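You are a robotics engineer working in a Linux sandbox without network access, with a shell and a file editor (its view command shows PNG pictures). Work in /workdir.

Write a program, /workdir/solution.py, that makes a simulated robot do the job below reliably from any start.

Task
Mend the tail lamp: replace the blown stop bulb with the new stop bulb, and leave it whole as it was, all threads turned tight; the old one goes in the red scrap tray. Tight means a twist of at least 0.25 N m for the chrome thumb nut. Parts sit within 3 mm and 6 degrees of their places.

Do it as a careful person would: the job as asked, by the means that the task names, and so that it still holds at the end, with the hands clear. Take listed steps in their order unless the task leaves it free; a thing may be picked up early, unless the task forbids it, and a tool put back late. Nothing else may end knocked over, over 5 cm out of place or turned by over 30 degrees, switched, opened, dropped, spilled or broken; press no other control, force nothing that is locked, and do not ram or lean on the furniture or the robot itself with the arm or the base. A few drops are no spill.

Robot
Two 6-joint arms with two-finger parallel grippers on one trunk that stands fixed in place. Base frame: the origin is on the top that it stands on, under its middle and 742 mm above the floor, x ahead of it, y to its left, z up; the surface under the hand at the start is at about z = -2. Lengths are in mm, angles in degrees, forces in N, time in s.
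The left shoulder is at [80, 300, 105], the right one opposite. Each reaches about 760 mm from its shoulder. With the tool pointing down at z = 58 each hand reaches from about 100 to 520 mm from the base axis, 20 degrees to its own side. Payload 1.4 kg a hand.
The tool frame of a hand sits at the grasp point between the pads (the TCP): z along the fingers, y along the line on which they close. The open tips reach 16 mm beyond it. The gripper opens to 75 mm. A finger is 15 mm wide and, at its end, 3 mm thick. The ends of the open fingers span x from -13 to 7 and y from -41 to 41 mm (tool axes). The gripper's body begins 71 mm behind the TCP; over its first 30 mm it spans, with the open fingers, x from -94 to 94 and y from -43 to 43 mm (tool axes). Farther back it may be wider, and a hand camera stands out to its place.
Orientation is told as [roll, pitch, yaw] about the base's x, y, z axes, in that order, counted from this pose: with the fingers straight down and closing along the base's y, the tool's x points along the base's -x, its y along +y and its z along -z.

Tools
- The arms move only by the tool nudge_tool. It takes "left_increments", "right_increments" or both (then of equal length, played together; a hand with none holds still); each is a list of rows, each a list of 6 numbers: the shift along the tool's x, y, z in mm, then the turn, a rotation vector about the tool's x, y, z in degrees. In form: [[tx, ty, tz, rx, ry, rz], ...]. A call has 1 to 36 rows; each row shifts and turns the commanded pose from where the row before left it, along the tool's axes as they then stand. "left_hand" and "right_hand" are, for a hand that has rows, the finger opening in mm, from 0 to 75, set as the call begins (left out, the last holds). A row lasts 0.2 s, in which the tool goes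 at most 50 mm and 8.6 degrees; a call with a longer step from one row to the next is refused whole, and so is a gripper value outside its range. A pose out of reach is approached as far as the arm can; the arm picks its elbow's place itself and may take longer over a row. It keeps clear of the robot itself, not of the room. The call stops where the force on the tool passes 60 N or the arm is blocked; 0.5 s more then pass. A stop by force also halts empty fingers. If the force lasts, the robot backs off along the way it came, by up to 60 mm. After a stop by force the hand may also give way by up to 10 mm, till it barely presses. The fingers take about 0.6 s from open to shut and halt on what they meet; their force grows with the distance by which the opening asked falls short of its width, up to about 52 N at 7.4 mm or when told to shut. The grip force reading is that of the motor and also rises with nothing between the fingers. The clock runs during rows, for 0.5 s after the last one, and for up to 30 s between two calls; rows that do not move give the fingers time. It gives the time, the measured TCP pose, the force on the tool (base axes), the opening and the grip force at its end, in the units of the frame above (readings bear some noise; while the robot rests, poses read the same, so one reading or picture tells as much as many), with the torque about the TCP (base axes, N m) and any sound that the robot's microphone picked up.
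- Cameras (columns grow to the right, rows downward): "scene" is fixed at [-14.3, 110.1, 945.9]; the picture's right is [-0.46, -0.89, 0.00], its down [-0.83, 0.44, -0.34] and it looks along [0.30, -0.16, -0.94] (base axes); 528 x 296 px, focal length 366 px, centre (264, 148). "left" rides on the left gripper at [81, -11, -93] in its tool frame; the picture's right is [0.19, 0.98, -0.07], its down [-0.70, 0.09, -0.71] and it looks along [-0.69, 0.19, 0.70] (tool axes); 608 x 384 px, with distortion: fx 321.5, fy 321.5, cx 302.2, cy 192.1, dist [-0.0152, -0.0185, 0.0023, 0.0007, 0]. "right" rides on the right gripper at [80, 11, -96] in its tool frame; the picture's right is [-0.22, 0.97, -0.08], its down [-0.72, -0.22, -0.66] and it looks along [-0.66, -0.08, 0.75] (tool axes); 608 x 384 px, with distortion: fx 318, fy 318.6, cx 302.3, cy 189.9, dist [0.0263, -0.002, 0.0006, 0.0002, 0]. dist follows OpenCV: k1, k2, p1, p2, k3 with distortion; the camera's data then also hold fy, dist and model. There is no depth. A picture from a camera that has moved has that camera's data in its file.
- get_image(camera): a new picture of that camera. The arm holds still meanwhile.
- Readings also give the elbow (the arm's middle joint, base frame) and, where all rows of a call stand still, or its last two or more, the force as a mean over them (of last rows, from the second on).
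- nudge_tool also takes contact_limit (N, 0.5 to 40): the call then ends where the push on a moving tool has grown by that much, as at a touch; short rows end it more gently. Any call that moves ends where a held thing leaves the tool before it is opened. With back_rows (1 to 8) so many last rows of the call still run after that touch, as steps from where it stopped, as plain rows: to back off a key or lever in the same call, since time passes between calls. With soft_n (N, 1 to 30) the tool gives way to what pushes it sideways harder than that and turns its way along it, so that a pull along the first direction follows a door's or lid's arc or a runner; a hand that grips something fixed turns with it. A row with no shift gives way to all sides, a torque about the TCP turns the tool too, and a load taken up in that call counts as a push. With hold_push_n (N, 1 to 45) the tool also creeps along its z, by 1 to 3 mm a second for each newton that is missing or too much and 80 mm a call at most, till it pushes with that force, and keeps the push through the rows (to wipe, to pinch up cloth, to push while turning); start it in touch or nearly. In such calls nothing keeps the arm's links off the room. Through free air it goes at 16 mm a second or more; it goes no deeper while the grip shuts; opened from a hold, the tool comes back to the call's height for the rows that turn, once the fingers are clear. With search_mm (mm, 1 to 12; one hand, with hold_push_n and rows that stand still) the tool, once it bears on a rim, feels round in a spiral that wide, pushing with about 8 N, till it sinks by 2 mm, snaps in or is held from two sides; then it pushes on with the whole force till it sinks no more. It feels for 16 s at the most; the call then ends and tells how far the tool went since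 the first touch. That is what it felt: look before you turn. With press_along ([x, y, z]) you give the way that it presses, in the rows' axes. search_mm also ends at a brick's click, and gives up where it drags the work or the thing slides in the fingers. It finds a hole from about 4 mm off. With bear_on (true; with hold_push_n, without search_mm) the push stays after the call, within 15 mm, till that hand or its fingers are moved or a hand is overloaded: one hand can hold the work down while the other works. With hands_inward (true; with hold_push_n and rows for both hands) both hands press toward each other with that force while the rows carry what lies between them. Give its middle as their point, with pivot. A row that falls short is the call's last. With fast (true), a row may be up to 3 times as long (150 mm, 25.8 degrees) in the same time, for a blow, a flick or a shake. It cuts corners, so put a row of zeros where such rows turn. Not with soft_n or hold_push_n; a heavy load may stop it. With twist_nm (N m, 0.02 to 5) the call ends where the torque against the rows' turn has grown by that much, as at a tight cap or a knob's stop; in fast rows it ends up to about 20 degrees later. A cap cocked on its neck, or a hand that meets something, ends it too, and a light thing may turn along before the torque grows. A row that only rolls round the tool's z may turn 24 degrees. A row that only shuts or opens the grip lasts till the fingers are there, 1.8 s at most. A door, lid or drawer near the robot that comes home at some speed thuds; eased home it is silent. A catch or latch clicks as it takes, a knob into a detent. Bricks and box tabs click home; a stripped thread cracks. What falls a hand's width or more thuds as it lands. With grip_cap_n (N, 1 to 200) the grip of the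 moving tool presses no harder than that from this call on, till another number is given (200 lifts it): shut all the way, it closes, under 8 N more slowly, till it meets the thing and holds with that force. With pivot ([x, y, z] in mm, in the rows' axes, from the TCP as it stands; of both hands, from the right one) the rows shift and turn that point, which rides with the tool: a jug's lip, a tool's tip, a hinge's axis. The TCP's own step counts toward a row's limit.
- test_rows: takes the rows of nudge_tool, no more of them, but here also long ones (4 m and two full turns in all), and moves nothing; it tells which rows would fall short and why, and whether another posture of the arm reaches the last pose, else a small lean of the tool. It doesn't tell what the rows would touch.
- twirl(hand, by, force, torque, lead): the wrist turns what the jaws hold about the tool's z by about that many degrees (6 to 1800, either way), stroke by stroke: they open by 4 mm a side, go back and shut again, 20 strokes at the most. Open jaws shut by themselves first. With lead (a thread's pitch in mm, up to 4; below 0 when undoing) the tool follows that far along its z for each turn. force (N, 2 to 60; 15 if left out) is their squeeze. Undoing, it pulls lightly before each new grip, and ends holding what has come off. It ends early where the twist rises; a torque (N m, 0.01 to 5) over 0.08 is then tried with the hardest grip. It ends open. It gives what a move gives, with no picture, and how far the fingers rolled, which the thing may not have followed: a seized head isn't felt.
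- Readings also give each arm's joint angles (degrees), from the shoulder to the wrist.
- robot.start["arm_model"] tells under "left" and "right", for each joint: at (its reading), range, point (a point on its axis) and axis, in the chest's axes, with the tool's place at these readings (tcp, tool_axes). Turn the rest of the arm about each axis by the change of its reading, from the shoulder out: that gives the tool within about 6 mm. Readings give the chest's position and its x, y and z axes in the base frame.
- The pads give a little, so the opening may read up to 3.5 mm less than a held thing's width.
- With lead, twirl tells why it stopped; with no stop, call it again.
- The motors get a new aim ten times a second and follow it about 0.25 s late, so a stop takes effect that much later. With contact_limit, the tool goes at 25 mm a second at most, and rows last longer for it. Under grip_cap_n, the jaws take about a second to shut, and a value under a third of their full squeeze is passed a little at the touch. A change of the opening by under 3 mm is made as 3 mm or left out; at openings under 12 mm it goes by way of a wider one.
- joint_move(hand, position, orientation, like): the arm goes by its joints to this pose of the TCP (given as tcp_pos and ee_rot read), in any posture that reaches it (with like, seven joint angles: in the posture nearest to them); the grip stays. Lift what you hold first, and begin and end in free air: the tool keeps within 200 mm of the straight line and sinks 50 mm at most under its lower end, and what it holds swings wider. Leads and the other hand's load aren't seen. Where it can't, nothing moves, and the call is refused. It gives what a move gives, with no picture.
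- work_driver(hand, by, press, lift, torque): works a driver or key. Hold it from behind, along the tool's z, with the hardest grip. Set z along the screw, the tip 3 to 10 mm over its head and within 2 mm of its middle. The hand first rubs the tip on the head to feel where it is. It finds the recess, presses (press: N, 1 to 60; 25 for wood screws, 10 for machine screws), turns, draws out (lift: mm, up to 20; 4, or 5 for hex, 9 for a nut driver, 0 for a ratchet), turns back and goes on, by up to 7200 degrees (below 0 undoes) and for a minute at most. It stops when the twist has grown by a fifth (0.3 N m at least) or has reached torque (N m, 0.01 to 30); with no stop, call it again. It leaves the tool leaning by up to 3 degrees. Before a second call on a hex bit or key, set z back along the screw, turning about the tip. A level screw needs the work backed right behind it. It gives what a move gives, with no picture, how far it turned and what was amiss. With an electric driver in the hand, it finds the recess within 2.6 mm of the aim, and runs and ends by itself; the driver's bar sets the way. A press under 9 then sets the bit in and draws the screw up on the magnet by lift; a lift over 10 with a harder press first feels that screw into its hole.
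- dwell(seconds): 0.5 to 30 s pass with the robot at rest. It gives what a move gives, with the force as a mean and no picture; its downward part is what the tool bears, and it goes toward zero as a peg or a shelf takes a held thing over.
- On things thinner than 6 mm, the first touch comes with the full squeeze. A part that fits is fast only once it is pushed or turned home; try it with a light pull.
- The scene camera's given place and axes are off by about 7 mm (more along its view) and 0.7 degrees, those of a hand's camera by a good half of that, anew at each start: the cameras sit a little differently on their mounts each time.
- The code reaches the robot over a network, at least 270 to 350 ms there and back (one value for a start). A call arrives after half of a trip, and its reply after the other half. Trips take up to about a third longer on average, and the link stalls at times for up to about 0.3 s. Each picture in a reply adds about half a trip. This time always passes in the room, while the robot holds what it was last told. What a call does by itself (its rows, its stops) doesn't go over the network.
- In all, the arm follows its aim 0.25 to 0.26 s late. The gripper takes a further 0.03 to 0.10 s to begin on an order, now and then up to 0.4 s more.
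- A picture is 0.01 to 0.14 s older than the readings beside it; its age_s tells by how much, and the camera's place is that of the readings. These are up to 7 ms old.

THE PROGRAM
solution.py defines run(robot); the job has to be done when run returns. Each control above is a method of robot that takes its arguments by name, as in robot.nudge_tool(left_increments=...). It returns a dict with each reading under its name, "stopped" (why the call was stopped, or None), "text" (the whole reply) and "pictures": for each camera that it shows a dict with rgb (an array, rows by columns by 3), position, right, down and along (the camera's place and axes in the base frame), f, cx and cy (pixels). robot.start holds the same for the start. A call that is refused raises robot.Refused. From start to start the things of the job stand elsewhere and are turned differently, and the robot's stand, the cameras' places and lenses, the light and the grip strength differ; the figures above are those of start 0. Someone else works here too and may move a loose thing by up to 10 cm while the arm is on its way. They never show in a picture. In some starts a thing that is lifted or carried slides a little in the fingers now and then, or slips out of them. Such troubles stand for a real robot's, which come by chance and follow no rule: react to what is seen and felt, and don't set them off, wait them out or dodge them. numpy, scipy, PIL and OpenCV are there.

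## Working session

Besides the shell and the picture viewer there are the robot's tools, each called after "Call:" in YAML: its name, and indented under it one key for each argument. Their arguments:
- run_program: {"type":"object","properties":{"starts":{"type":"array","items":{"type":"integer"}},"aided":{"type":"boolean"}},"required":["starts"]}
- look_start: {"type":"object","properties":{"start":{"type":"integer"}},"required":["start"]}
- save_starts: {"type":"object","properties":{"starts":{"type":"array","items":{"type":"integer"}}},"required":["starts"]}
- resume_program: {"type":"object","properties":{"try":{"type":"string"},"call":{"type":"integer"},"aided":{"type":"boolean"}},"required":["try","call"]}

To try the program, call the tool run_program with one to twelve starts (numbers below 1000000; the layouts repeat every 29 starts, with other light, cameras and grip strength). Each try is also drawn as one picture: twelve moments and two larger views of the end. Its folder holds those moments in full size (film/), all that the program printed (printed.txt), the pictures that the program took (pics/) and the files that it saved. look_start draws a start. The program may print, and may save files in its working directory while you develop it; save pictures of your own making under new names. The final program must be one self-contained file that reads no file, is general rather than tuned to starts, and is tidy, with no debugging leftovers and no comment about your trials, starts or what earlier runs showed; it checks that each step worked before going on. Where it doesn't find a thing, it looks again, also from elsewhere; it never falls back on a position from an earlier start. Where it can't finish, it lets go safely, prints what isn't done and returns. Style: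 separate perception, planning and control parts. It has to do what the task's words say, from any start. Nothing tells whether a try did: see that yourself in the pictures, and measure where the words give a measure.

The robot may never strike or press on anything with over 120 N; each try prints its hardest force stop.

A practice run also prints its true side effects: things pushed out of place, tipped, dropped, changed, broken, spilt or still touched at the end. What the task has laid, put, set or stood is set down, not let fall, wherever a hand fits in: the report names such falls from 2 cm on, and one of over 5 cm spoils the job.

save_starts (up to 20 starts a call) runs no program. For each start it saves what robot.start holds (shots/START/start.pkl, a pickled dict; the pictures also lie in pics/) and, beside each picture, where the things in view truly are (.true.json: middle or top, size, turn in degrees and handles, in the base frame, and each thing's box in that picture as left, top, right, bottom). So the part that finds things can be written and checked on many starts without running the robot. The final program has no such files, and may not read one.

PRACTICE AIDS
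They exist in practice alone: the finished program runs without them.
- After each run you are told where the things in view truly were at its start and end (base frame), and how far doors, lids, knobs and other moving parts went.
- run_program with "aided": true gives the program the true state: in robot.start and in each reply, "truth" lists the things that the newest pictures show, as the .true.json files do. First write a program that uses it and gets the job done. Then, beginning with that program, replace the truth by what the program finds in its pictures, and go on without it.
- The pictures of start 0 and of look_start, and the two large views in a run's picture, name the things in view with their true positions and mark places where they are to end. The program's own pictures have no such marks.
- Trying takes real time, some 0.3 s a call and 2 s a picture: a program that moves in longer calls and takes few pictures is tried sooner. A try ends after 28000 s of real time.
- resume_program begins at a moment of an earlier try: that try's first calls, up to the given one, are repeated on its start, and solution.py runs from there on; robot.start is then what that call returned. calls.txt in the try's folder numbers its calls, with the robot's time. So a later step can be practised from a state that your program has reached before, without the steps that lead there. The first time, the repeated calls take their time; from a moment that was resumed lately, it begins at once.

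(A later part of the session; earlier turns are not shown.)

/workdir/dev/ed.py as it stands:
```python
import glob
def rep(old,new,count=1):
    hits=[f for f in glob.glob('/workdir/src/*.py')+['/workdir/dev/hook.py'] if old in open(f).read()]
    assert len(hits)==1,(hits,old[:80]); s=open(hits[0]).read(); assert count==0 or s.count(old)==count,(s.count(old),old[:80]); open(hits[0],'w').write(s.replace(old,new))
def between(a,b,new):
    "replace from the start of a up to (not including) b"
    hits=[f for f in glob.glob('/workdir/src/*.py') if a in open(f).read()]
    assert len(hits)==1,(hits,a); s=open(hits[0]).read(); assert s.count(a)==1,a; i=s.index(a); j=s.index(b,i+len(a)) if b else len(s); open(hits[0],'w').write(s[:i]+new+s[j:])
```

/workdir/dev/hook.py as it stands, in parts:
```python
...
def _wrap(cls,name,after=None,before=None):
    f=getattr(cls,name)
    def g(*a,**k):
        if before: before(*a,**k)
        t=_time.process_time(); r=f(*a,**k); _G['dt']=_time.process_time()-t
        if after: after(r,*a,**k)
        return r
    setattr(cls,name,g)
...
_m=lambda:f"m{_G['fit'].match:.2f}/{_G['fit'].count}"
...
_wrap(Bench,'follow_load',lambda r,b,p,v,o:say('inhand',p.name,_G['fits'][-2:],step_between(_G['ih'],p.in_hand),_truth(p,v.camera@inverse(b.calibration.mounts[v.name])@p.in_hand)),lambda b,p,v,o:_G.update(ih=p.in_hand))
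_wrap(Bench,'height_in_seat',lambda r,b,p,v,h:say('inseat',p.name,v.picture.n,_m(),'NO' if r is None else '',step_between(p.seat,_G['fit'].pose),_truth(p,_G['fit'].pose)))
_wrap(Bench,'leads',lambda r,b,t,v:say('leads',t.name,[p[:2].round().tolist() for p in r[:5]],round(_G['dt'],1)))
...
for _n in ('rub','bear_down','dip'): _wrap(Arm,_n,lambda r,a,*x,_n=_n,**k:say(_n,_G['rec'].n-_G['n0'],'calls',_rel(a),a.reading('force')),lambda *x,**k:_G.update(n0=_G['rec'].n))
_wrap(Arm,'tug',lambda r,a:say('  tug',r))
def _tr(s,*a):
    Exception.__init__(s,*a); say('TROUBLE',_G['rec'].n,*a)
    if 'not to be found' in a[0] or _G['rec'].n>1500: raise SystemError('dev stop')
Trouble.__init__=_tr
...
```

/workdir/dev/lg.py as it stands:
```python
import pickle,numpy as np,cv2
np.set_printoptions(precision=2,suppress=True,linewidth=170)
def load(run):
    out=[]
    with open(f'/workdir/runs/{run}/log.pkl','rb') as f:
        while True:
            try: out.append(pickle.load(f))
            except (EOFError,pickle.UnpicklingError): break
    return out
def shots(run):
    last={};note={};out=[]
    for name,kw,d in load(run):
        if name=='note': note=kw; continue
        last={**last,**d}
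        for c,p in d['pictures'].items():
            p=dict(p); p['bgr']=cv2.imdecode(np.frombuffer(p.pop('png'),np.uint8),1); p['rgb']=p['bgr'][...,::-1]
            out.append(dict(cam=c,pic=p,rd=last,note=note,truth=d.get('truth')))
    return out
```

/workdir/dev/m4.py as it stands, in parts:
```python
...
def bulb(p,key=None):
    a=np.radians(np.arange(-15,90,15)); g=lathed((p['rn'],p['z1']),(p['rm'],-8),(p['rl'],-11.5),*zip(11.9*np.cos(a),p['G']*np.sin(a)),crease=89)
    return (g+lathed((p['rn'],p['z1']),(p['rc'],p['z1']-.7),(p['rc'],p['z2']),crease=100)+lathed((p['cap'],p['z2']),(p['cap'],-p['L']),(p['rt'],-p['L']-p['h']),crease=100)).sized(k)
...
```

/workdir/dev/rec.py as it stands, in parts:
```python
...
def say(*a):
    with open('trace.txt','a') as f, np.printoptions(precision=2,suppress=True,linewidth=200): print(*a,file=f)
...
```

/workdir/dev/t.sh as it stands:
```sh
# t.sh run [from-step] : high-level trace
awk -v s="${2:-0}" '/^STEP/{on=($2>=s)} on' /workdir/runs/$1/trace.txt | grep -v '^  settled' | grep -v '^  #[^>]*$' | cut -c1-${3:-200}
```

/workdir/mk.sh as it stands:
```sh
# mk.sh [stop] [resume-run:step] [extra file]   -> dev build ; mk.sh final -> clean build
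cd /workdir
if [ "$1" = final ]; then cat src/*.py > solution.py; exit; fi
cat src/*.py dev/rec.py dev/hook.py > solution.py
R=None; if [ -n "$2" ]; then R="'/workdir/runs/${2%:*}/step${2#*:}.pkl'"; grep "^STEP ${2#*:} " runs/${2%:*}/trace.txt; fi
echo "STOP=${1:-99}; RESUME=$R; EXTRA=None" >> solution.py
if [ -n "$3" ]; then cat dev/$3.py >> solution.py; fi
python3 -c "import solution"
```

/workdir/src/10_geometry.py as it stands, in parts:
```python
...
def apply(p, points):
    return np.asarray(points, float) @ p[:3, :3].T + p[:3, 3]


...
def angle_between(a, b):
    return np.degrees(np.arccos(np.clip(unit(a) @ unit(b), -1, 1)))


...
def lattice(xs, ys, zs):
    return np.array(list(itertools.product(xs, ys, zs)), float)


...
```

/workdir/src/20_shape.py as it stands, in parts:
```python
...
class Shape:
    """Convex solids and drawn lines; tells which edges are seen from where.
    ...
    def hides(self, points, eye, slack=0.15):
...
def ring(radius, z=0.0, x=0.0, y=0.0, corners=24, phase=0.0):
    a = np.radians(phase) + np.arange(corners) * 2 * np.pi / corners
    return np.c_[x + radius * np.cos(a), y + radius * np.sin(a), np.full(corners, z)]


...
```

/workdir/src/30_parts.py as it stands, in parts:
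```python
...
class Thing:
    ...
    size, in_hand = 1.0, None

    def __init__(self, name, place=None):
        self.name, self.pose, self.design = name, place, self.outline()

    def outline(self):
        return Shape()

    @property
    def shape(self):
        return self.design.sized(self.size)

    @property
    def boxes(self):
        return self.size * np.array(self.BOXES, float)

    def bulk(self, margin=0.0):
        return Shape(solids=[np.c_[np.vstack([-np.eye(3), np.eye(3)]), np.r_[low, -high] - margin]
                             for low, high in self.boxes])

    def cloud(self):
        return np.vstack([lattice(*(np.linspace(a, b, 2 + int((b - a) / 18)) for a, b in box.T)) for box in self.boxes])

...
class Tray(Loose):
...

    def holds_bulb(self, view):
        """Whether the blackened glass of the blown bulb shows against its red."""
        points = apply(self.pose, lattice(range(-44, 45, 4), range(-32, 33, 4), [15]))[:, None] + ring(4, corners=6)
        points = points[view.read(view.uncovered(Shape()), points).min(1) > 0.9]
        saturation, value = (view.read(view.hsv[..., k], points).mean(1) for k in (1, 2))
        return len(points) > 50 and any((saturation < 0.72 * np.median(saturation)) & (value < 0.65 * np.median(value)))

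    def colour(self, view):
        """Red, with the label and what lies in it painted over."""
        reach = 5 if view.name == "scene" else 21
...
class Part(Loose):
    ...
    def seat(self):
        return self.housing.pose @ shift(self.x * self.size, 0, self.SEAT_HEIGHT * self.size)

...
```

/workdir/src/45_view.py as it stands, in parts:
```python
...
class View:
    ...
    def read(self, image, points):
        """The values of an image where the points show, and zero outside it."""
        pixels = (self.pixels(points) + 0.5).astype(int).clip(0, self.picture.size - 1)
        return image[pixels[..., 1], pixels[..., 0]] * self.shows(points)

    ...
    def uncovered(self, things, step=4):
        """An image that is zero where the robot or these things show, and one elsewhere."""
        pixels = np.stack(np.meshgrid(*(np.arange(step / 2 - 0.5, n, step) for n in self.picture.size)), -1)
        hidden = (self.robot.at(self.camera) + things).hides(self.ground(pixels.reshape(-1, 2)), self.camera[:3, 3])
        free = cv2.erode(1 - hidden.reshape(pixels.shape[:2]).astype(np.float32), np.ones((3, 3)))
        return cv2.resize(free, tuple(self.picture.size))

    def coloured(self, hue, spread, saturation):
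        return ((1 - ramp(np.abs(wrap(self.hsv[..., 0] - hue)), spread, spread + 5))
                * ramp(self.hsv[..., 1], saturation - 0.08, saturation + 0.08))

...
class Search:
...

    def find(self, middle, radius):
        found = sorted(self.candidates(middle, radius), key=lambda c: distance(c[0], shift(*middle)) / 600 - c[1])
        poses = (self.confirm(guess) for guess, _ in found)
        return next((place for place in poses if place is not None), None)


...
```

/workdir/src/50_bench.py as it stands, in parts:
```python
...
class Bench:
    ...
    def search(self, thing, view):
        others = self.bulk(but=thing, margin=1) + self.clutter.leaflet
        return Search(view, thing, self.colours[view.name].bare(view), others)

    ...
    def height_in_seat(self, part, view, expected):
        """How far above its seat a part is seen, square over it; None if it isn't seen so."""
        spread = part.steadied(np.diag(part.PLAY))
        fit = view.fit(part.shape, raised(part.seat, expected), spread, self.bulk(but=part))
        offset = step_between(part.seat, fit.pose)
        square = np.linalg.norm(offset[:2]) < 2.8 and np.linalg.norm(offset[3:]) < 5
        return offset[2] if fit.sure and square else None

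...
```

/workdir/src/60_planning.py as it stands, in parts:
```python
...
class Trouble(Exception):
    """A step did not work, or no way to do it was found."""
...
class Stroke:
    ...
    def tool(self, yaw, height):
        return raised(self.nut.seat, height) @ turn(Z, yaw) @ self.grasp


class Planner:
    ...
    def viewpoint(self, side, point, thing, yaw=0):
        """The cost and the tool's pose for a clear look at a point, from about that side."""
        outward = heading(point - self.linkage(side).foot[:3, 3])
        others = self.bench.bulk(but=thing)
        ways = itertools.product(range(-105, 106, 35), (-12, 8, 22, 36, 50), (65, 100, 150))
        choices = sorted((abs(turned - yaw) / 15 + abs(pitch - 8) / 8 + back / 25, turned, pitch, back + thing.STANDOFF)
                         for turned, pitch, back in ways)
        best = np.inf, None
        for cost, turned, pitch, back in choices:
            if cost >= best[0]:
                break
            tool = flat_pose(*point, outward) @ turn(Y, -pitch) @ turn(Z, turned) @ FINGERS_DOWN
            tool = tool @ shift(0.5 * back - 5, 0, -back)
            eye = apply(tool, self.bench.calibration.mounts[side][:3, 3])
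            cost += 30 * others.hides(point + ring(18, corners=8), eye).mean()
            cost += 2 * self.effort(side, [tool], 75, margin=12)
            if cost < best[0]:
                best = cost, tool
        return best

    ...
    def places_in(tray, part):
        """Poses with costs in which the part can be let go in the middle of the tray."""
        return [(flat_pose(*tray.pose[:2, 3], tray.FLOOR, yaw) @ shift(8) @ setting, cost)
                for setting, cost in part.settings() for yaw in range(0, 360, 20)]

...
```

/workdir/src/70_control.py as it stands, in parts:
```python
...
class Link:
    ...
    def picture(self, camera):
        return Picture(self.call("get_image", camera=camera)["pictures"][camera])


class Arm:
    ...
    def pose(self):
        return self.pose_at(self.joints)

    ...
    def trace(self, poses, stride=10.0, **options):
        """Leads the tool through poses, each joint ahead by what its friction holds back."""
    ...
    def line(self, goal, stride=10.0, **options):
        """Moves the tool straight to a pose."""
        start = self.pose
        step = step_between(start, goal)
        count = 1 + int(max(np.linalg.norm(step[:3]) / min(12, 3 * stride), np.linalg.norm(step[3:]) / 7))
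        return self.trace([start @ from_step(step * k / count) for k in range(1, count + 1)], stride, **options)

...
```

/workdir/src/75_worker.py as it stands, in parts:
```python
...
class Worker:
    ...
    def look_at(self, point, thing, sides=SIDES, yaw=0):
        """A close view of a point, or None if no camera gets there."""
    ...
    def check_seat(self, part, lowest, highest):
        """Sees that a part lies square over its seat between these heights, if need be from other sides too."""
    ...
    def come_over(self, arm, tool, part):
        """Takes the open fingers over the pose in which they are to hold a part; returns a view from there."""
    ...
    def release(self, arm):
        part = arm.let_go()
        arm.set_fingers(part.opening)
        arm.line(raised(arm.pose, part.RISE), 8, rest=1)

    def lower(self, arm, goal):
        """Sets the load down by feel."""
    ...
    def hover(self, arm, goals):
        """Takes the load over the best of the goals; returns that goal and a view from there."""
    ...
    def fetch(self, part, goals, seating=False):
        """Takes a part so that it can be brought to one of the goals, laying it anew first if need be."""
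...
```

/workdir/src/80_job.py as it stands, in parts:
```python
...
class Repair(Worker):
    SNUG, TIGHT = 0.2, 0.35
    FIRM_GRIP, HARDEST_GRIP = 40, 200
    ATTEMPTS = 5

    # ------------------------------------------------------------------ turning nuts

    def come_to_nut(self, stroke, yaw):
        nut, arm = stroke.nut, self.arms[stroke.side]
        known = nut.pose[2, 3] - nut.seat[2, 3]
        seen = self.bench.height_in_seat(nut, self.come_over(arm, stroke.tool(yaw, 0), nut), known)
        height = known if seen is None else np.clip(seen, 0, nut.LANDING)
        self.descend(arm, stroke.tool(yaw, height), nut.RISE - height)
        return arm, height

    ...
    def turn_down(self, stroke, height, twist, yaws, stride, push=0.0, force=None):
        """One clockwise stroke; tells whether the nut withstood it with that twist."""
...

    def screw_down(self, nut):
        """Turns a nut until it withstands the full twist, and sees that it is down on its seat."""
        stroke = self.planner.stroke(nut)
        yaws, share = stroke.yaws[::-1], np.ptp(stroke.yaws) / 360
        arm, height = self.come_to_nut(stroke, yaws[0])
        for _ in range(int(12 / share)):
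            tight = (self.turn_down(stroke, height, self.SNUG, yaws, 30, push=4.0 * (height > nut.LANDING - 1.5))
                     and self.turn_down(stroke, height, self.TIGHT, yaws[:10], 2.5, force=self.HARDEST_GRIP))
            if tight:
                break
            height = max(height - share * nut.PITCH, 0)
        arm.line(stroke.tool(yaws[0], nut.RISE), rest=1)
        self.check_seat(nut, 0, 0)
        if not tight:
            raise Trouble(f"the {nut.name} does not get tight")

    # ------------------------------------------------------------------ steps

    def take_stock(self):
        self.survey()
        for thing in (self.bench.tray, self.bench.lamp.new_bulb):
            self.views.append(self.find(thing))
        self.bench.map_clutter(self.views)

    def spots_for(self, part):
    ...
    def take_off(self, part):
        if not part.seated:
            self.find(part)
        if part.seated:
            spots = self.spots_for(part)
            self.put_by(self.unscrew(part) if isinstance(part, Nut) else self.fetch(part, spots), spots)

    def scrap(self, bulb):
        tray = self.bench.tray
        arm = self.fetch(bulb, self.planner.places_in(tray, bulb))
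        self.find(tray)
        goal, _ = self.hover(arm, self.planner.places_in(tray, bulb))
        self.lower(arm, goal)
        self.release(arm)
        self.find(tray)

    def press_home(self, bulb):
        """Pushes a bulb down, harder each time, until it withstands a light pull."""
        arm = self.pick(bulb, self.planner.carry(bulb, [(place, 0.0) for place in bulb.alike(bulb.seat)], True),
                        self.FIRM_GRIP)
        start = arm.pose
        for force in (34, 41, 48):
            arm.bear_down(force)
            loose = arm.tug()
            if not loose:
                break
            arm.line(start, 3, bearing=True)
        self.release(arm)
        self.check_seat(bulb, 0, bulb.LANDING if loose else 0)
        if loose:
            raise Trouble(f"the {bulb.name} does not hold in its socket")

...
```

View /workdir/dev/m.png

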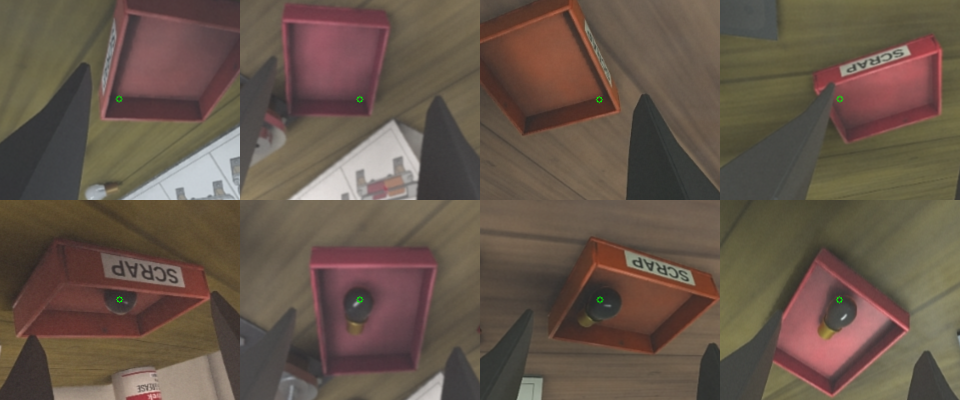

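```bash
cd /workdir/dev && cat > e1.py <<'E'
from ed import *
between("    def holds_bulb","    def colour",'''    def holds_bulb(self, view):
        """Whether the blackened glass of the blown bulb shows as a dark disc against its red."""
        middles = apply(self.pose, lattice(range(-45, 46, 3), range(-33, 34, 3), [15]))[:, None]
        middles = middles[view.read(view.uncovered(Shape()), middles[:, 0]) > 0.9]
        disc, rim = (view.read(view.picture.rgb[..., 0], middles + points @ view.camera[:3, :3].T)
                     for points in (np.vstack([ring(7, corners=12), ring(3.5, corners=6)]), ring(17)))
        return any((rim > 1.45 * np.sort(disc)[:, -4:-3]).mean(1) > 0.52)

''')
rep('''            cost += 30 * others.hides(''','''            cost += max(angle_between(eye - point, Z) - 35, 0) / 4
            cost += 30 * others.hides(''')
between("    def scrap(self, bulb):","    def press_home",'''    def is_scrapped(self):
        tray = self.bench.tray
        if tray.holds_bulb(self.find(tray)):
            return True
        views = (self.look_at(tray.pose[:3, 3], tray, yaw=yaw) for yaw in (-90, 90))
        return any(view and tray.holds_bulb(view) for view in views)

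    def scrap(self, bulb):
        tray = self.bench.tray
        if bulb.seated or not self.is_scrapped():
            arm = self.fetch(bulb, self.planner.places_in(tray, bulb))
            for _ in range(3):
                self.find(tray)
                goal, view = self.hover(arm, self.planner.places_in(tray, bulb))
                if self.bench.search(tray, view).is_there():
                    break
            else:
                raise Trouble("the tray does not show under the hand")
            self.lower(arm, goal)
            self.release(arm)
            if not self.is_scrapped():
                raise Trouble(f"the {bulb.name} does not show in the tray")
        bulb.pose = None

''')
rep('''    def find(self, middle, radius):''','''    def is_there(self):
        """Whether its colour shows where it is thought to be."""
        like, seen = (self.view.read(image, apply(self.thing.pose, self.inside)).sum() for image in (self.like, self.valid))
        return like > 0.7 * seen

    def find(self, middle, radius):''')
between("    def screw_down(self, nut):","    # ------------------------------------------------------------------ steps",'''    def screw_down(self, nut):
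        """Turns a nut until it withstands the full twist, and sees that it is down on its seat."""
        stroke = self.planner.stroke(nut)
        yaws, share = stroke.yaws[::-1], np.ptp(stroke.yaws) / 360
        arm, height = self.come_to_nut(stroke, yaws[0])
        twists, tight = itertools.chain([self.TIGHT] * 2, itertools.repeat(self.TIGHT_ENOUGH)), False
        for _ in range(int(10 / share)):
            if self.turn_down(stroke, height, self.SNUG, yaws, 30, push=4.0 * (height > nut.LANDING - 1.5)):
                tight = self.turn_down(stroke, height, next(twists), yaws[:10], 2.5, force=self.HARDEST_GRIP)
                if tight:
                    break
            height = max(height - share * nut.PITCH, 0)
        arm.line(stroke.tool(yaws[0], nut.RISE), rest=1)
        self.check_seat(nut, 0, nut.LANDING)
        if not tight or nut.height > self.LEEWAY:
            self.take_off(nut)
            raise Trouble(f"the {nut.name} does not run down its thread")

''')
rep("SNUG, TIGHT = 0.2, 0.35","SNUG, TIGHT_ENOUGH, TIGHT = 0.2, 0.29, 0.35")
rep('''    @property
    def width(self):''','''    @property
    def height(self):
        """How far it is above its seat."""
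        return self.pose[2, 3] - self.seat[2, 3]

    @property
    def width(self):''')
rep('''        known = nut.pose[2, 3] - nut.seat[2, 3]
        seen = self.bench.height_in_seat(nut, self.come_over(arm, stroke.tool(yaw, 0), nut), known)
        height = known if seen is None''','''        seen = self.bench.height_in_seat(nut, self.come_over(arm, stroke.tool(yaw, 0), nut), nut.height)
        height = nut.height if seen is None''')
rep("say('inseat',p.name,v.picture.n,_m(),","say('inseat',p.name,v.picture.n,_m(),")
rep("_wrap(Arm,'tug'","_wrap(Tray,'holds_bulb',lambda r,t,v:say('holds',v.picture.n,r))\n_wrap(Search,'is_there',lambda r,s:say('is_there',s.view.picture.n,r))\n_wrap(Arm,'tug'")
rep("_G['rec'].n>1500","_G['rec'].n>1400")
E
python3 e1.py; cd ..; sh mk.sh; cat dev/rec.py
```

```text
import pickle as _pk, time as _time
_STD=('tcp_pos','ee_rot','_force','mean force','_torque','gripper_width','joint angles','elbow','chest','time_s','joints allow','taken')
def say(*a):
    with open('trace.txt','a') as f, np.printoptions(precision=2,suppress=True,linewidth=200): print(*a,file=f)
def dump(name,kw,d):
    with open('log.pkl','ab') as f: _pk.dump((name,kw,d),f)
def note(**kw): dump('note',kw,{'pictures':{}})
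class Rec:
    def __init__(s,robot):
        s._r=robot; s.start=robot.start; s.Refused=robot.Refused; s._add('start',{},robot.start); s.n=0; s.truth=robot.start.get('truth')
    def _add(s,name,kw,rep):
        d={k:v for k,v in rep.items() if k!='pictures'}
        d['pictures']={c:{**{k:v for k,v in p.items() if k!='rgb'},'png':cv2.imencode('.png',np.ascontiguousarray(p['rgb'][...,::-1]))[1].tobytes()} for c,p in rep.get('pictures',{}).items()}
        dump(name,kw,d)
    def __getattr__(s,name):
        if name.startswith('_'): raise AttributeError(name)
        def call(**kw):
            rep=getattr(s._r,name)(**kw); s.n+=1; rep['n']=s.n; s._add(name,kw,rep); s.truth=rep.get('truth') or s.truth
            side=kw.get('hand') or ('left' if 'left_increments' in kw else 'right')
            ex=' / '.join(l for l in rep['text'].split('\n') if not any(k in l.split(':')[0] for k in _STD))
            a=' '.join(f"{k}={len(v) if 'incre' in k else np.round(v,2) if not isinstance(v,(str,bool)) else v}" for k,v in kw.items()).replace('_increments','')
            if 'time_s' in rep: say(f"  #{s.n} {name[:5]} {a} t={rep['time_s']}",*[np.array(rep[side+'_'+k]) for k in ('tcp_pos','ee_rot','force')],'w',rep[side+'_gripper_width'],rep[side+'_finger_force'],('>> '+ex) if ex else '')
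            else: say(f"  #{s.n} {name[:5]} {a}",ex)
            return rep
        return call
    def things(s):
        T={}
        for t in s.truth or []: T.setdefault(t['name'],[]).append(t)
        return T
```

Call:
run_program:
  starts: [116,117,118,120]
  aided: true

```text
start 116: the program ran to its end; ended at 1761 s after 623 calls; force stops 0; side effects: none; picture: runs/020_start116/film.png
truly, at the start (base frame, mm): amber tail lens middle [274.0, -56.0, 64.0], turned -83.0 degrees; red tail lens middle [283.0, -133.0, 64.0], turned -83.0 degrees; chrome lamp surround middle [279.0, -95.0, 53.0], turned -83.0 degrees; new stop bulb middle [392.0, -64.0, 8.0], turned 96.0 degrees; chrome thumb nut middle [266.0, 16.0, 65.0], turned -83.0 degrees; chrome thumb nut middle [292.0, -205.0, 67.0], turned -56.0 degrees; red scrap tray inside top [293.0, 202.0, 2.0], turned -66.0 degrees; spares block middle [375.0, -409.0, 9.0], turned -71.0 degrees; red scrap tray middle [293.0, 202.0, 11.0], turned -66.0 degrees; bearing grease tub middle [500.0, 569.0, 42.0], turned -101.0 degrees; tail lamp leaflet middle [550.0, -3.0, 141.0], turned -86.0 degrees; primer aerosol middle [636.0, -671.0, 104.0], turned -141.0 degrees
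truly, at the end (base frame, mm): amber tail lens middle [274.0, -56.0, 64.0], turned -83.0 degrees; red tail lens middle [284.0, -133.0, 64.0], turned -83.0 degrees; chrome lamp surround middle [279.0, -95.0, 53.0], turned -83.0 degrees; chrome thumb nut middle [266.0, 16.0, 65.0], turned 33.0 degrees; chrome thumb nut middle [292.0, -205.0, 65.0], turned 179.0 degrees; blown stop bulb middle [298.0, 216.0, 12.0], turned 23.0 degrees; red scrap tray inside top [293.0, 202.0, 2.0], turned -66.0 degrees; spares block middle [375.0, -409.0, 9.0], turned -71.0 degrees; red scrap tray middle [293.0, 202.0, 11.0], turned -66.0 degrees; bearing grease tub middle [500.0, 569.0, 42.0], turned -101.0 degrees

start 117: the program ran to its end; ended at 1659 s after 590 calls; force stops 0; side effects: none; picture: runs/020_start117/film.png
truly, at the start (base frame, mm): amber tail lens middle [207.0, 160.0, 67.0], turned -97.0 degrees; red tail lens middle [197.0, 80.0, 67.0], turned -97.0 degrees; chrome lamp surround middle [202.0, 120.0, 56.0], turned -97.0 degrees; new stop bulb middle [139.0, 143.0, 8.0], turned 124.0 degrees; chrome thumb nut middle [217.0, 236.0, 68.0], turned 50.0 degrees; chrome thumb nut middle [187.0, 4.0, 68.0], turned -97.0 degrees; red scrap tray inside top [247.0, 306.0, 2.0], turned 127.0 degrees; red scrap tray middle [247.0, 306.0, 11.0], turned 127.0 degrees; insulating tape roll middle [455.0, -453.0, 6.0], turned -87.0 degrees; primer aerosol middle [437.0, -555.0, 98.0], turned -100.0 degrees; tail lamp leaflet middle [466.0, 80.0, 129.0], turned -88.0 degrees; spares block middle [151.0, -220.0, 9.0], turned -98.0 degrees; bearing grease tub middle [612.0, 607.0, 37.0], turned -17.0 degrees
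truly, at the end (base frame, mm): amber tail lens middle [207.0, 160.0, 67.0], turned -97.0 degrees; red tail lens middle [197.0, 80.0, 67.0], turned -98.0 degrees; chrome lamp surround middle [203.0, 121.0, 55.0], turned -98.0 degrees; chrome thumb nut middle [217.0, 236.0, 68.0], turned 31.0 degrees; chrome thumb nut middle [187.0, 4.0, 68.0], turned 125.0 degrees; blown stop bulb middle [257.0, 307.0, 13.0], turned 21.0 degrees; red scrap tray inside top [247.0, 306.0, 2.0], turned 127.0 degrees; red scrap tray middle [247.0, 306.0, 11.0], turned 127.0 degrees; spares block middle [151.0, -220.0, 9.0], turned -98.0 degrees; primer aerosol middle [437.0, -555.0, 98.0], turned -100.0 degrees; insulating tape roll middle [455.0, -453.0, 6.0], turned -87.0 degrees

start 118: the program ran to its end; ended at 1303 s after 479 calls; force stops 0; side effects: none; picture: runs/020_start118/film.png
truly, at the start (base frame, mm): amber tail lens middle [248.0, 218.0, 61.0], turned -91.0 degrees; red tail lens middle [247.0, 141.0, 61.0], turned -91.0 degrees; chrome lamp surround middle [247.0, 180.0, 50.0], turned -91.0 degrees; new stop bulb middle [334.0, 160.0, 4.0], turned -81.0 degrees; chrome thumb nut middle [249.0, 292.0, 61.0], turned -91.0 degrees; chrome thumb nut middle [246.0, 67.0, 62.0], turned -48.0 degrees; red scrap tray inside top [293.0, 488.0, -2.0], turned -104.0 degrees; tail lamp leaflet middle [512.0, 213.0, 125.0], turned -96.0 degrees; insulating tape roll middle [567.0, -338.0, 4.0], turned -104.0 degrees; red scrap tray middle [293.0, 488.0, 6.0], turned -104.0 degrees; primer aerosol middle [608.0, -448.0, 92.0], turned -87.0 degrees; spares block middle [253.0, -92.0, 6.0], turned -127.0 degrees
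truly, at the end (base frame, mm): chrome lamp surround middle [247.0, 179.0, 50.0], turned -91.0 degrees; chrome thumb nut middle [304.0, 357.0, 1.0], turned -149.0 degrees; chrome thumb nut middle [192.0, 9.0, 1.0], turned -178.0 degrees; blown stop bulb middle [293.0, 486.0, 8.0], turned 9.0 degrees; red scrap tray inside top [293.0, 488.0, -2.0], turned -104.0 degrees; spares block middle [253.0, -92.0, 6.0], turned -127.0 degrees; tail lamp leaflet middle [512.0, 213.0, 125.0], turned -96.0 degrees
Not done: put back the nut at the red end, and what follows it (the nut at the red end is no longer where it was).

start 120: the program ran to its end; ended at 1766 s after 610 calls; force stops 0; side effects: none; picture: runs/020_start120/film.png
truly, at the start (base frame, mm): amber tail lens middle [242.0, 6.0, 64.0], turned -86.0 degrees; red tail lens middle [247.0, -72.0, 64.0], turned -86.0 degrees; chrome lamp surround middle [245.0, -33.0, 53.0], turned -86.0 degrees; new stop bulb middle [357.0, 6.0, 7.0], turned 90.0 degrees; chrome thumb nut middle [237.0, 80.0, 66.0], turned -154.0 degrees; chrome thumb nut middle [252.0, -147.0, 64.0], turned -86.0 degrees; red scrap tray inside top [251.0, 179.0, 0.0], turned -109.0 degrees; red scrap tray middle [251.0, 179.0, 9.0], turned -109.0 degrees; tail lamp leaflet middle [497.0, -83.0, 122.0], turned -90.0 degrees; insulating tape roll middle [595.0, -515.0, 6.0], turned -85.0 degrees; bearing grease tub middle [553.0, 624.0, 37.0], turned -78.0 degrees; primer aerosol middle [578.0, -627.0, 88.0], turned -94.0 degrees
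truly, at the end (base frame, mm): amber tail lens middle [242.0, 6.0, 64.0], turned -86.0 degrees; red tail lens middle [247.0, -73.0, 64.0], turned -87.0 degrees; chrome lamp surround middle [245.0, -34.0, 53.0], turned -86.0 degrees; chrome thumb nut middle [237.0, 80.0, 64.0], turned -84.0 degrees; chrome thumb nut middle [252.0, -147.0, 64.0], turned -106.0 degrees; blown stop bulb middle [248.0, 174.0, 11.0], turned 1.0 degrees; red scrap tray inside top [251.0, 179.0, 0.0], turned -109.0 degrees; spares block middle [223.0, -373.0, 8.0], turned -118.0 degrees; red scrap tray middle [251.0, 179.0, 9.0], turned -109.0 degrees
```

```bash
cd /workdir; cat > dev/s.sh <<'E'
# s.sh run-prefix : troubles, big in-hand shifts, dips
for d in /workdir/runs/$1*; do echo "== $(basename $d)" $(awk '/^STEP/{printf "%s@%s ",$2,$(NF-4)}' $d/trace.txt); awk '/^STEP/{s=$2} /^TROUBLE|^Traceback|Error/{print s": "$0} /^dip/{n[s]++} /^rub/{r[s]++} /RELAY/{print s": RELAY"} /heard: (thud|crack)|left the|slipped/{print s": "$1,substr($0,index($0,">>"),110)} END{for(k in n) printf "dips%s=%s/%s ",k,n[k],r[k]; print ""}' $d/trace.txt | cut -c1-150; python3 - $d <<'P'
import sys,re
for l in open(sys.argv[1]+'/trace.txt'):
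    if l.startswith('inhand'):
        v=list(map(float,re.findall(r'\] \[([^\]]*)\]',l)[0].split()))
        if max(map(abs,v))>3: print('   ',l.strip()[:140])
P
done
E
sh dev/s.sh 020; sh dev/t.sh 020_start118 9 150 | head -12;  grep -hE "^(dip|rub|ease at|bear)" runs/020_start*/trace.txt | cut -c1-80
```

```text
== 020_start116 0@0 1@38 2@126 3@196 4@220 5@241 6@267 7@343 8@378 9@404 10@505 11@622
6: RELAY
dips6=1/1 dips7=1/2 dips8=1/ dips9=1/ dips10=1/1 
    inhand new bulb [(0.66, 72), (0.64, 72)] [-0.77 -0.05  0.04  0.63 -3.08  0.  ]  ERR [0.1 1.5 0.4] ttilt 1
== 020_start117 0@0 1@41 2@106 3@187 4@204 5@224 6@255 7@331 8@360 9@388 10@484 11@589
6: RELAY
dips6=1/1 dips7=1/ dips8=1/ dips9=1/ dips10=1/ 
    inhand red lens [(0.61, 172), (0.61, 173)] [-1.61  0.13 -6.03 -0.11  0.15  0.32]  ERR [2.6 0.1 2.4] ttilt 1
== 020_start118 0@0 1@40 2@142 3@213 4@238 5@259 6@295 7@388 8@421 9@451
6: RELAY
6: TROUBLE 320 the new bulb is no longer where it was
9: TROUBLE 456 the nut at the red end is no longer where it was
9: TROUBLE 462 the nut at the red end is no longer where it was
9: TROUBLE 468 the nut at the red end is no longer where it was
9: TROUBLE 473 the nut at the red end is no longer where it was
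9: TROUBLE 479 the nut at the red end is no longer where it was
dips6=2/3 dips7=1/1 dips8=1/ 
    inhand blown bulb [(0.55, 71), (0.65, 67)] [-4.4  -0.82 -1.72  0.82 -3.64  0.  ]  ERR [-1.1 -1.9 -1.8] ttilt 0
    inhand new bulb [(0.51, 82), (0.52, 101)] [ 0.52  0.27 -0.19  0.11 -3.43 -0.  ]  ERR [3.1 1.1 3.2] ttilt 3
== 020_start120 0@0 1@36 2@103 3@185 4@208 5@230 6@255 7@321 8@364 9@395 10@508 11@609
6: RELAY
dips6=1/ dips7=1/ dips8=1/ dips9=1/ dips10=1/ 
    inhand red lens [(0.62, 180), (0.61, 179)] [ 0.69  0.39 -4.93  0.21  0.12  0.6 ]  ERR [1.7 0.9 1.4] ttilt 2
    inhand red lens [(0.62, 178), (0.62, 177)] [-0.13 -0.22 -4.36 -0.5   1.44  0.45]  ERR [3.1 1.2 2.6] ttilt 0
    inhand surround [(0.57, 359), (0.77, 369)] [ 4.03  0.01  9.26  2.48  5.73 -1.59]  ERR [2.4 1.4 1.3] ttilt 8
STEP 9 put back the nut at the red end call 451 t 1235.4 cpu 192
sight 454 left m0.63/316 play [ 0.03  1.29  0.91  0.07  0.01 -0.08] size 255.5 z 2.8
confirm nut at the red end 454 m0.64/53 score 0.89 [2.008e+02 1.250e+01 2.000e-01] tilt 0.0 yaw 0.0 [-1.  -0.   0.2]  ERR [ 0.3 -0.3  0.7] ttilt 0
carry nut at the red end left 5.9 direct [200.8  12.5  19.7] tilt 0.0 yaw -150.0 0.2 s
sight 456 left m0.79/49 play [0. 0. 0. 0. 0. 0.] size 255.5 z 2.8
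confirm nut at the red end 456 m0.61/77 score 0.11 NO [2.008e+02 1.250e+01 2.000e-01] tilt 0.0 yaw -150.0  
TROUBLE 456 the nut at the red end is no longer where it was
sight 459 left m0.64/314 play [-0.15 -0.02  0.92  0.05  0.06  0.08] size 255.4 z 2.9
confirm nut at the red end 459 m0.66/54 score 0.89 [ 2.012e+02  1.210e+01 -2.000e-01] tilt 0.0 yaw -0.0 [-0.5  0.8 -0.2]  ERR [ 0.7 -0.7  0.2] ttilt 0
carry nut at the red end left 6.0 direct [201.3  12.1  19.3] tilt 0.0 yaw -150.0 0.2 s
sight 462 left m0.82/39 play [0. 0. 0. 0. 0. 0.] size 255.4 z 2.9
confirm nut at the red end 462 m0.57/78 score 0.12 NO [ 2.012e+02  1.210e+01 -2.000e-01] tilt 0.0 yaw -150.0  
dip 6 calls [ 0.32  1.31 14.95  0.62 -0.  ] [ 0.5 -1.   1.1]
rub 1 calls [ 0.08  0.75  8.22  1.32 -0.  ] [ 0.4  0.9 -1.6]
ease at [ 0.52  1.09  3.44  0.24 -0.  ] [ 0.7 -1.7  4.9]
bear_down 4 calls [-0.52  1.22  1.08  0.79  0.  ] [-3.6 -2.5  0.3]
dip 3 calls [-0.67 -0.06  2.86  1.26 -0.09] [-0.3 -0.1  1.3]
rub 1 calls [-0.05 -0.98  2.53  0.84 -0.22] [1.  1.2 4.7]
rub 1 calls [ 0.1  -1.31  2.01  0.43 -0.11] [1.2 2.6 8.6]
ease at [ 0.1  -1.31  2.01  0.43 -0.11] [1.2 2.6 8.6]
dip 1 calls [-0.33 -0.46 12.61  1.87 -0.07] [-1.6 -1.2 -0.6]
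ease at [ 0.29 -0.82  0.01  0.46 -0.08] [1.2 1.9 3.7]
dip 6 calls [-1.33  0.37  6.43  1.79 -0.  ] [-0.6 -1.2  1. ]
ease at [-0.76  1.15  6.06  0.45  0.  ] [1.6 1.8 5. ]
dip 6 calls [ 0.41  0.76  8.87  1.12 -0.  ] [-0.8  1.1  0.4]
rub 1 calls [-0.08  1.17  6.35  1.58 -0.  ] [-2.   1.4  1.5]
ease at [ 0.18  0.96  5.84  0.27 -0.  ] [ 0.8 -2.7  4.9]
dip 5 calls [-0.05  1.08 17.32  0.29  0.  ] [-1.  -1.   1.8]
rub 1 calls [ 1.06  2.07 10.65  0.76  0.  ] [ 0.2  0.9 -0.6]
ease at [-0.33  2.64  3.09  0.4   0.  ] [-0.5 -3.8  5.2]
bear_down 5 calls [ 0.12  0.19  1.48  1.03 -0.  ] [-3.1  3.9 -0.2]
dip 2 calls [-0.49  0.78  2.44  1.14 -0.12] [0.3 0.9 1.1]
ease at [-0.22  0.54  0.84  0.39 -0.08] [ 1.5 -3.1  4.4]
dip 3 calls [-0.06  0.37 14.64  2.35 -0.24] [-0.1  0.1 -1.8]
ease at [ 0.81  0.15 -0.21  0.69 -0.17] [ 1.1 -2.6  4.2]
dip 3 calls [-0.1  -1.12  7.09  1.41  0.  ] [-0.7  0.7  0.7]
ease at [-1.03 -0.3   6.    0.45  0.  ] [1.2 3.3 3.9]
dip 3 calls [-1.7  -0.35  7.04  2.98 -0.  ] [-2.3 -0.1  2.3]
ease at [-0.58 -0.83  6.88  0.72 -0.  ] [ 1.4 -0.8  4.8]
dip 2 calls [ 0.39  1.78 15.47  2.09 -0.  ] [-0.2  2.7  0. ]
rub 1 calls [ 1.12  0.53 14.7   2.18 -0.  ] [ 0.1  0.7 -0.6]
ease at [ 1.12  0.53 14.7   2.18 -0.  ] [ 0.1  0.7 -0.6]
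dip 7 calls [ 7.09  2.14 17.88  0.56 -0.  ] [-2.7  2.1  6.7]
rub 1 calls [ 4.83  2.36 10.03  1.55 -0.  ] [-0.3 -0.4  0.9]
rub 1 calls [ 3.37  1.1   2.39  0.49 -0.  ] [-4.1 -2.   4.9]
ease at [ 3.16  0.93  2.18  0.43 -0.  ] [-4.4  1.2  7. ]
bear_down 6 calls [ 0.55  0.96  1.64  0.85 -0.  ] [-4.7  2.4  0. ]
dip 3 calls [-0.22  0.2   4.65  1.71  0.  ] [-0.1  0.   0.3]
rub 1 calls [-0.66 -0.2   1.59  2.17  0.21] [-1.   0.4  0.1]
ease at [-0.47 -1.27 -0.08  0.55  0.07] [ 1.3 -0.8  1.4]
dip 1 calls [-0.21  0.81 14.79  2.93 -0.06] [-2.2  1.5 -1.1]
ease at [ 0.3  -0.49 -0.71  0.31 -0.17] [ 2.1 -2.1  3. ]
dip 1 calls [ 0.78  0.31 11.47  1.35  0.  ] [-0.6 -0.2  0.8]
ease at [ 0.32  1.11  2.95  0.64 -0.  ] [-0.4 -2.6  5.9]
bear_down 5 calls [-0.11 -0.03  0.82  0.68  0.  ] [-1.9 -2.6  0. ]
dip 10 calls [0.12 0.37 2.68 1.61 0.33] [-0.1 -0.4  1.2]
ease at [0.35 0.46 2.09 0.3  0.12] [1.6 1.7 3.6]
dip 3 calls [-0.13 -0.86 15.06  1.04 -0.11] [-0.3 -0.5 -1.7]
ease at [-0.58 -0.38 -0.08  0.32 -0.07] [0.2 1.5 4. ]
dip 7 calls [-1.32 -0.2   6.84  1.62  0.  ] [ 0.  -0.3  2.4]
ease at [-0.82  0.46  6.62  0.5   0.  ] [2.4 1.6 4.5]
dip 1 calls [-1.09  1.09  7.38  1.74  0.  ] [-0.7  1.  -0.3]
ease at [-1.02  0.55  6.82  0.91  0.  ] [ 2.2 -2.6  3.3]
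```

```bash
cd /workdir; sh dev/t.sh 020_start118 6 150 | awk '/^STEP 7/{exit} 1' | tail -n +12 | cut -c1-130; echo; grep -B9 -A3 "0.77, 369" runs/020_start120/trace.txt | cut -c1-170
```

```text
  #314 nudge contact_limit=4 left=12 t=940.8 [371.5 261.9  12. ] [ 2.2 -1.  94.8] [-2.   0.7  0.1] w 21.8 20.9 >> stopped in row 9
release new bulb [378.5 259.4  12.7] tilt 81.3 yaw 90.0 vs seat [121.46 115.46 -51.64]
sight 317 left m0.46/309 play [0.64 1.17 0.79 0.09 0.13 0.62] size 255.6 z 3.8
confirm new bulb 317 m0.54/93 score 0.62 [378.7 262.4  10.7] tilt 81.0 yaw 87.8 [-1.3  2.4 -1. ]  ERR [-0.9  1.4 -0.8] ttilt 81
carry new bulb left 16.7 direct [378.8 265.7  16.9] tilt 28.0 yaw 87.8 0.1 s
sight 320 left m0.42/379 play [-1.2  -0.4   1.21 -0.11 -0.16 -0.17] size 255.7 z 3.4
confirm new bulb 320 m0.62/86 score 0.24 NO [378.7 262.4  10.7] tilt 81.0 yaw 87.8  
TROUBLE 320 the new bulb is no longer where it was
sight 322 left m0.70/73 play [ 0.38  0.24 -0.07 -0.18 -0.09  0.  ] size 255.7 z 3.5
confirm new bulb 322 m0.60/72 score 0.89 [381.7 261.4  11.3] tilt 81.0 yaw 86.0 [-0.8 -0.5 -0.4]  ERR [ 1.8  0.4 -0.1] ttilt 81
carry new bulb left 16.5 direct [382.  264.7  17.5] tilt 28.0 yaw 86.0 0.1 s
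sight 324 left m0.42/376 play [-1.41 -0.34  1.15 -0.06 -0.09 -0.13] size 255.8 z 3.0
confirm new bulb 324 m0.63/88 score 0.39 [379.  262.8   9.6] tilt 81.0 yaw 88.3 [-2.7  1.4 -1.7]  ERR [-0.6  1.8 -1.9] ttilt 81
sight 331 left m0.42/390 play [-0.95 -0.63  0.85 -0.1  -0.08 -0.13] size 255.9 z 2.6
inhand new bulb [(0.53, 79), (0.57, 80)] [ 1.24  0.22 -0.42  0.01 -1.67 -0.  ]  ERR [-0.4  2.1 -3. ] ttilt 81
sight 334 left m0.39/617 play [0. 0. 0. 0. 0. 0.] size 255.9 z 2.6
inhand new bulb [(0.51, 82), (0.52, 101)] [ 0.52  0.27 -0.19  0.11 -3.43 -0.  ]  ERR [3.1 1.1 3.2] ttilt 3
hover new bulb [257.1 143.9  64.4] tilt 0.0 yaw 13.3 q [ 62. -18. 133.  52. 137.  77.]
sight 340 left m0.40/693 play [1.39 0.21 1.13 0.04 0.51 0.7 ] size 255.4 z 2.7
inhand new bulb [(0.59, 82), (0.59, 82)] [-0.28  0.18 -0.03 -0.52  1.22  0.  ]  ERR [2.  1.4 1. ] ttilt 6
dip 2 calls [ 0.39  1.78 15.47  2.09 -0.  ] [-0.2  2.7  0. ]
rub 1 calls [ 1.12  0.53 14.7   2.18 -0.  ] [ 0.1  0.7 -0.6]
ease at [ 1.12  0.53 14.7   2.18 -0.  ] [ 0.1  0.7 -0.6]
sight 348 left m0.38/653 play [0. 0. 0. 0. 0. 0.] size 255.4 z 2.7
inhand new bulb [(0.57, 84), (0.56, 81)] [ 0.05 -0.03  0.09  0.32 -0.68 -0.  ]  ERR [1.9 1.5 2.6] ttilt 3
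dip 7 calls [ 7.09  2.14 17.88  0.56 -0.  ] [-2.7  2.1  6.7]
rub 1 calls [ 4.83  2.36 10.03  1.55 -0.  ] [-0.3 -0.4  0.9]
  #359 nudge left=30 t=1043.1 [247.1 145.3  59.8] [ -4.  -46.   21.1] [-4.1 -2.   4.9] w 21.8 20.7 >> heard: snap
rub 1 calls [ 3.37  1.1   2.39  0.49 -0.  ] [-4.1 -2.   4.9]
ease at [ 3.16  0.93  2.18  0.43 -0.  ] [-4.4  1.2  7. ]
release new bulb [260.  145.1  67. ] tilt 0.5 yaw 12.8 vs seat [2.99 1.08 2.61]
sight 364 left m0.36/611 play [0. 0. 0. 0. 0. 0.] size 255.4 z 2.7
inseat new bulb 364 m0.58/79  [ 0.35  0.65  3.29  1.92  0.51 -0.  ]  ERR [ 0.5 -0.2  2.6] ttilt 0
carry new bulb left 5.8 direct [257.1 144.   73.1] tilt 0.0 yaw -106.7 0.4 s
sight 367 left m0.58/480 play [-0.45 -0.02 -0.55  0.08  0.28  0.05] size 255.4 z 2.7
bear_down 6 calls [ 0.55  0.96  1.64  0.85 -0.  ] [-4.7  2.4  0. ]
  tug False
release new bulb [257.  144.6  66.2] tilt 0.6 yaw -106.6 vs seat [-0.04  0.6   1.87]
sight 386 left m0.60/437 play [ 0.15 -0.36 -0.47 -0.06 -0.02 -0.04] size 255.4 z 2.7
inseat new bulb 386 m0.69/59  [-0.87  0.19  2.69 -1.52  2.16  0.  ]  ERR [-0.6  1.3  2. ] ttilt 0
sight 388 left m0.44/656 play [ 0.36 -1.5   0.07 -0.29  0.11  0.08] size 255.4 z 2.7
inseat new bulb 388 m0.67/52  [ 0.26  0.12  1.56 -0.36  1.59 -0.  ]  ERR [-0.5  0.1  0.9] ttilt 0

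  #373 nudge right=4 t=1030.1 [ 280.  -317.5   19.4] [-0.6  1.6 65.8] [ 0.1 -0.8 -1.8] w 74.9 0.2 
  #374 nudge right=3 t=1031.5 [ 283.8 -317.1   20.9] [-1.4  1.  65.4] [ 0.3  0.  -0.8] w 74.9 0.0 
  #375 nudge right=2 t=1032.8 [ 282.9 -316.8   20.9] [-1.2  1.1 65.7] [1.6 0.2 0.2] w 74.9 0.0 
  settled [ 0.75  0.46  0.13 -0.16  0.21  0.08]
  #376 nudge grip_cap_n=40.0 right=4 right_hand=0.0 t=1035.1 [ 282.1 -316.7   21. ] [-1.   1.2 65.9] [-2.   0.3  0.6] w 57.0 36.4 
  #377 nudge right=13 t=1038.6 [ 281.2 -316.9   63.9] [-0.5  1.4 66.1] [ 0.5 -0.7 -2.1] w 57.0 35.8 
  #378 nudge right=1 t=1039.7 [ 282.4 -317.2   66.1] [-1.   1.2 65.7] [ 1.  -0.1 -1.2] w 57.0 35.6 
  #379 get_i camera=right 
sight 379 right m0.80/35 play [0. 0. 0. 0. 0. 0.] size 258.4 z 1.8
inhand surround [(0.57, 359), (0.77, 369)] [ 4.03  0.01  9.26  2.48  5.73 -1.59]  ERR [2.4 1.4 1.3] ttilt 8
  #380 nudge right=17 t=1046.7 [245.8 -31.2 135. ] [-4.5 -6.  96.7] [-0.1 -3.2 -2.9] w 57.0 35.6 
  #381 nudge right=3 t=1048.2 [246.1 -30.4 107.8] [-4.4 -6.1 96.7] [-0.5  0.9  0.5] w 57.0 36.2 
  #382 get_i camera=right 
```

```bash
cd /workdir/dev; python3 o.py 020_start118 1 2 1216x768 340:0 388:0
```

```text
(no output)
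```

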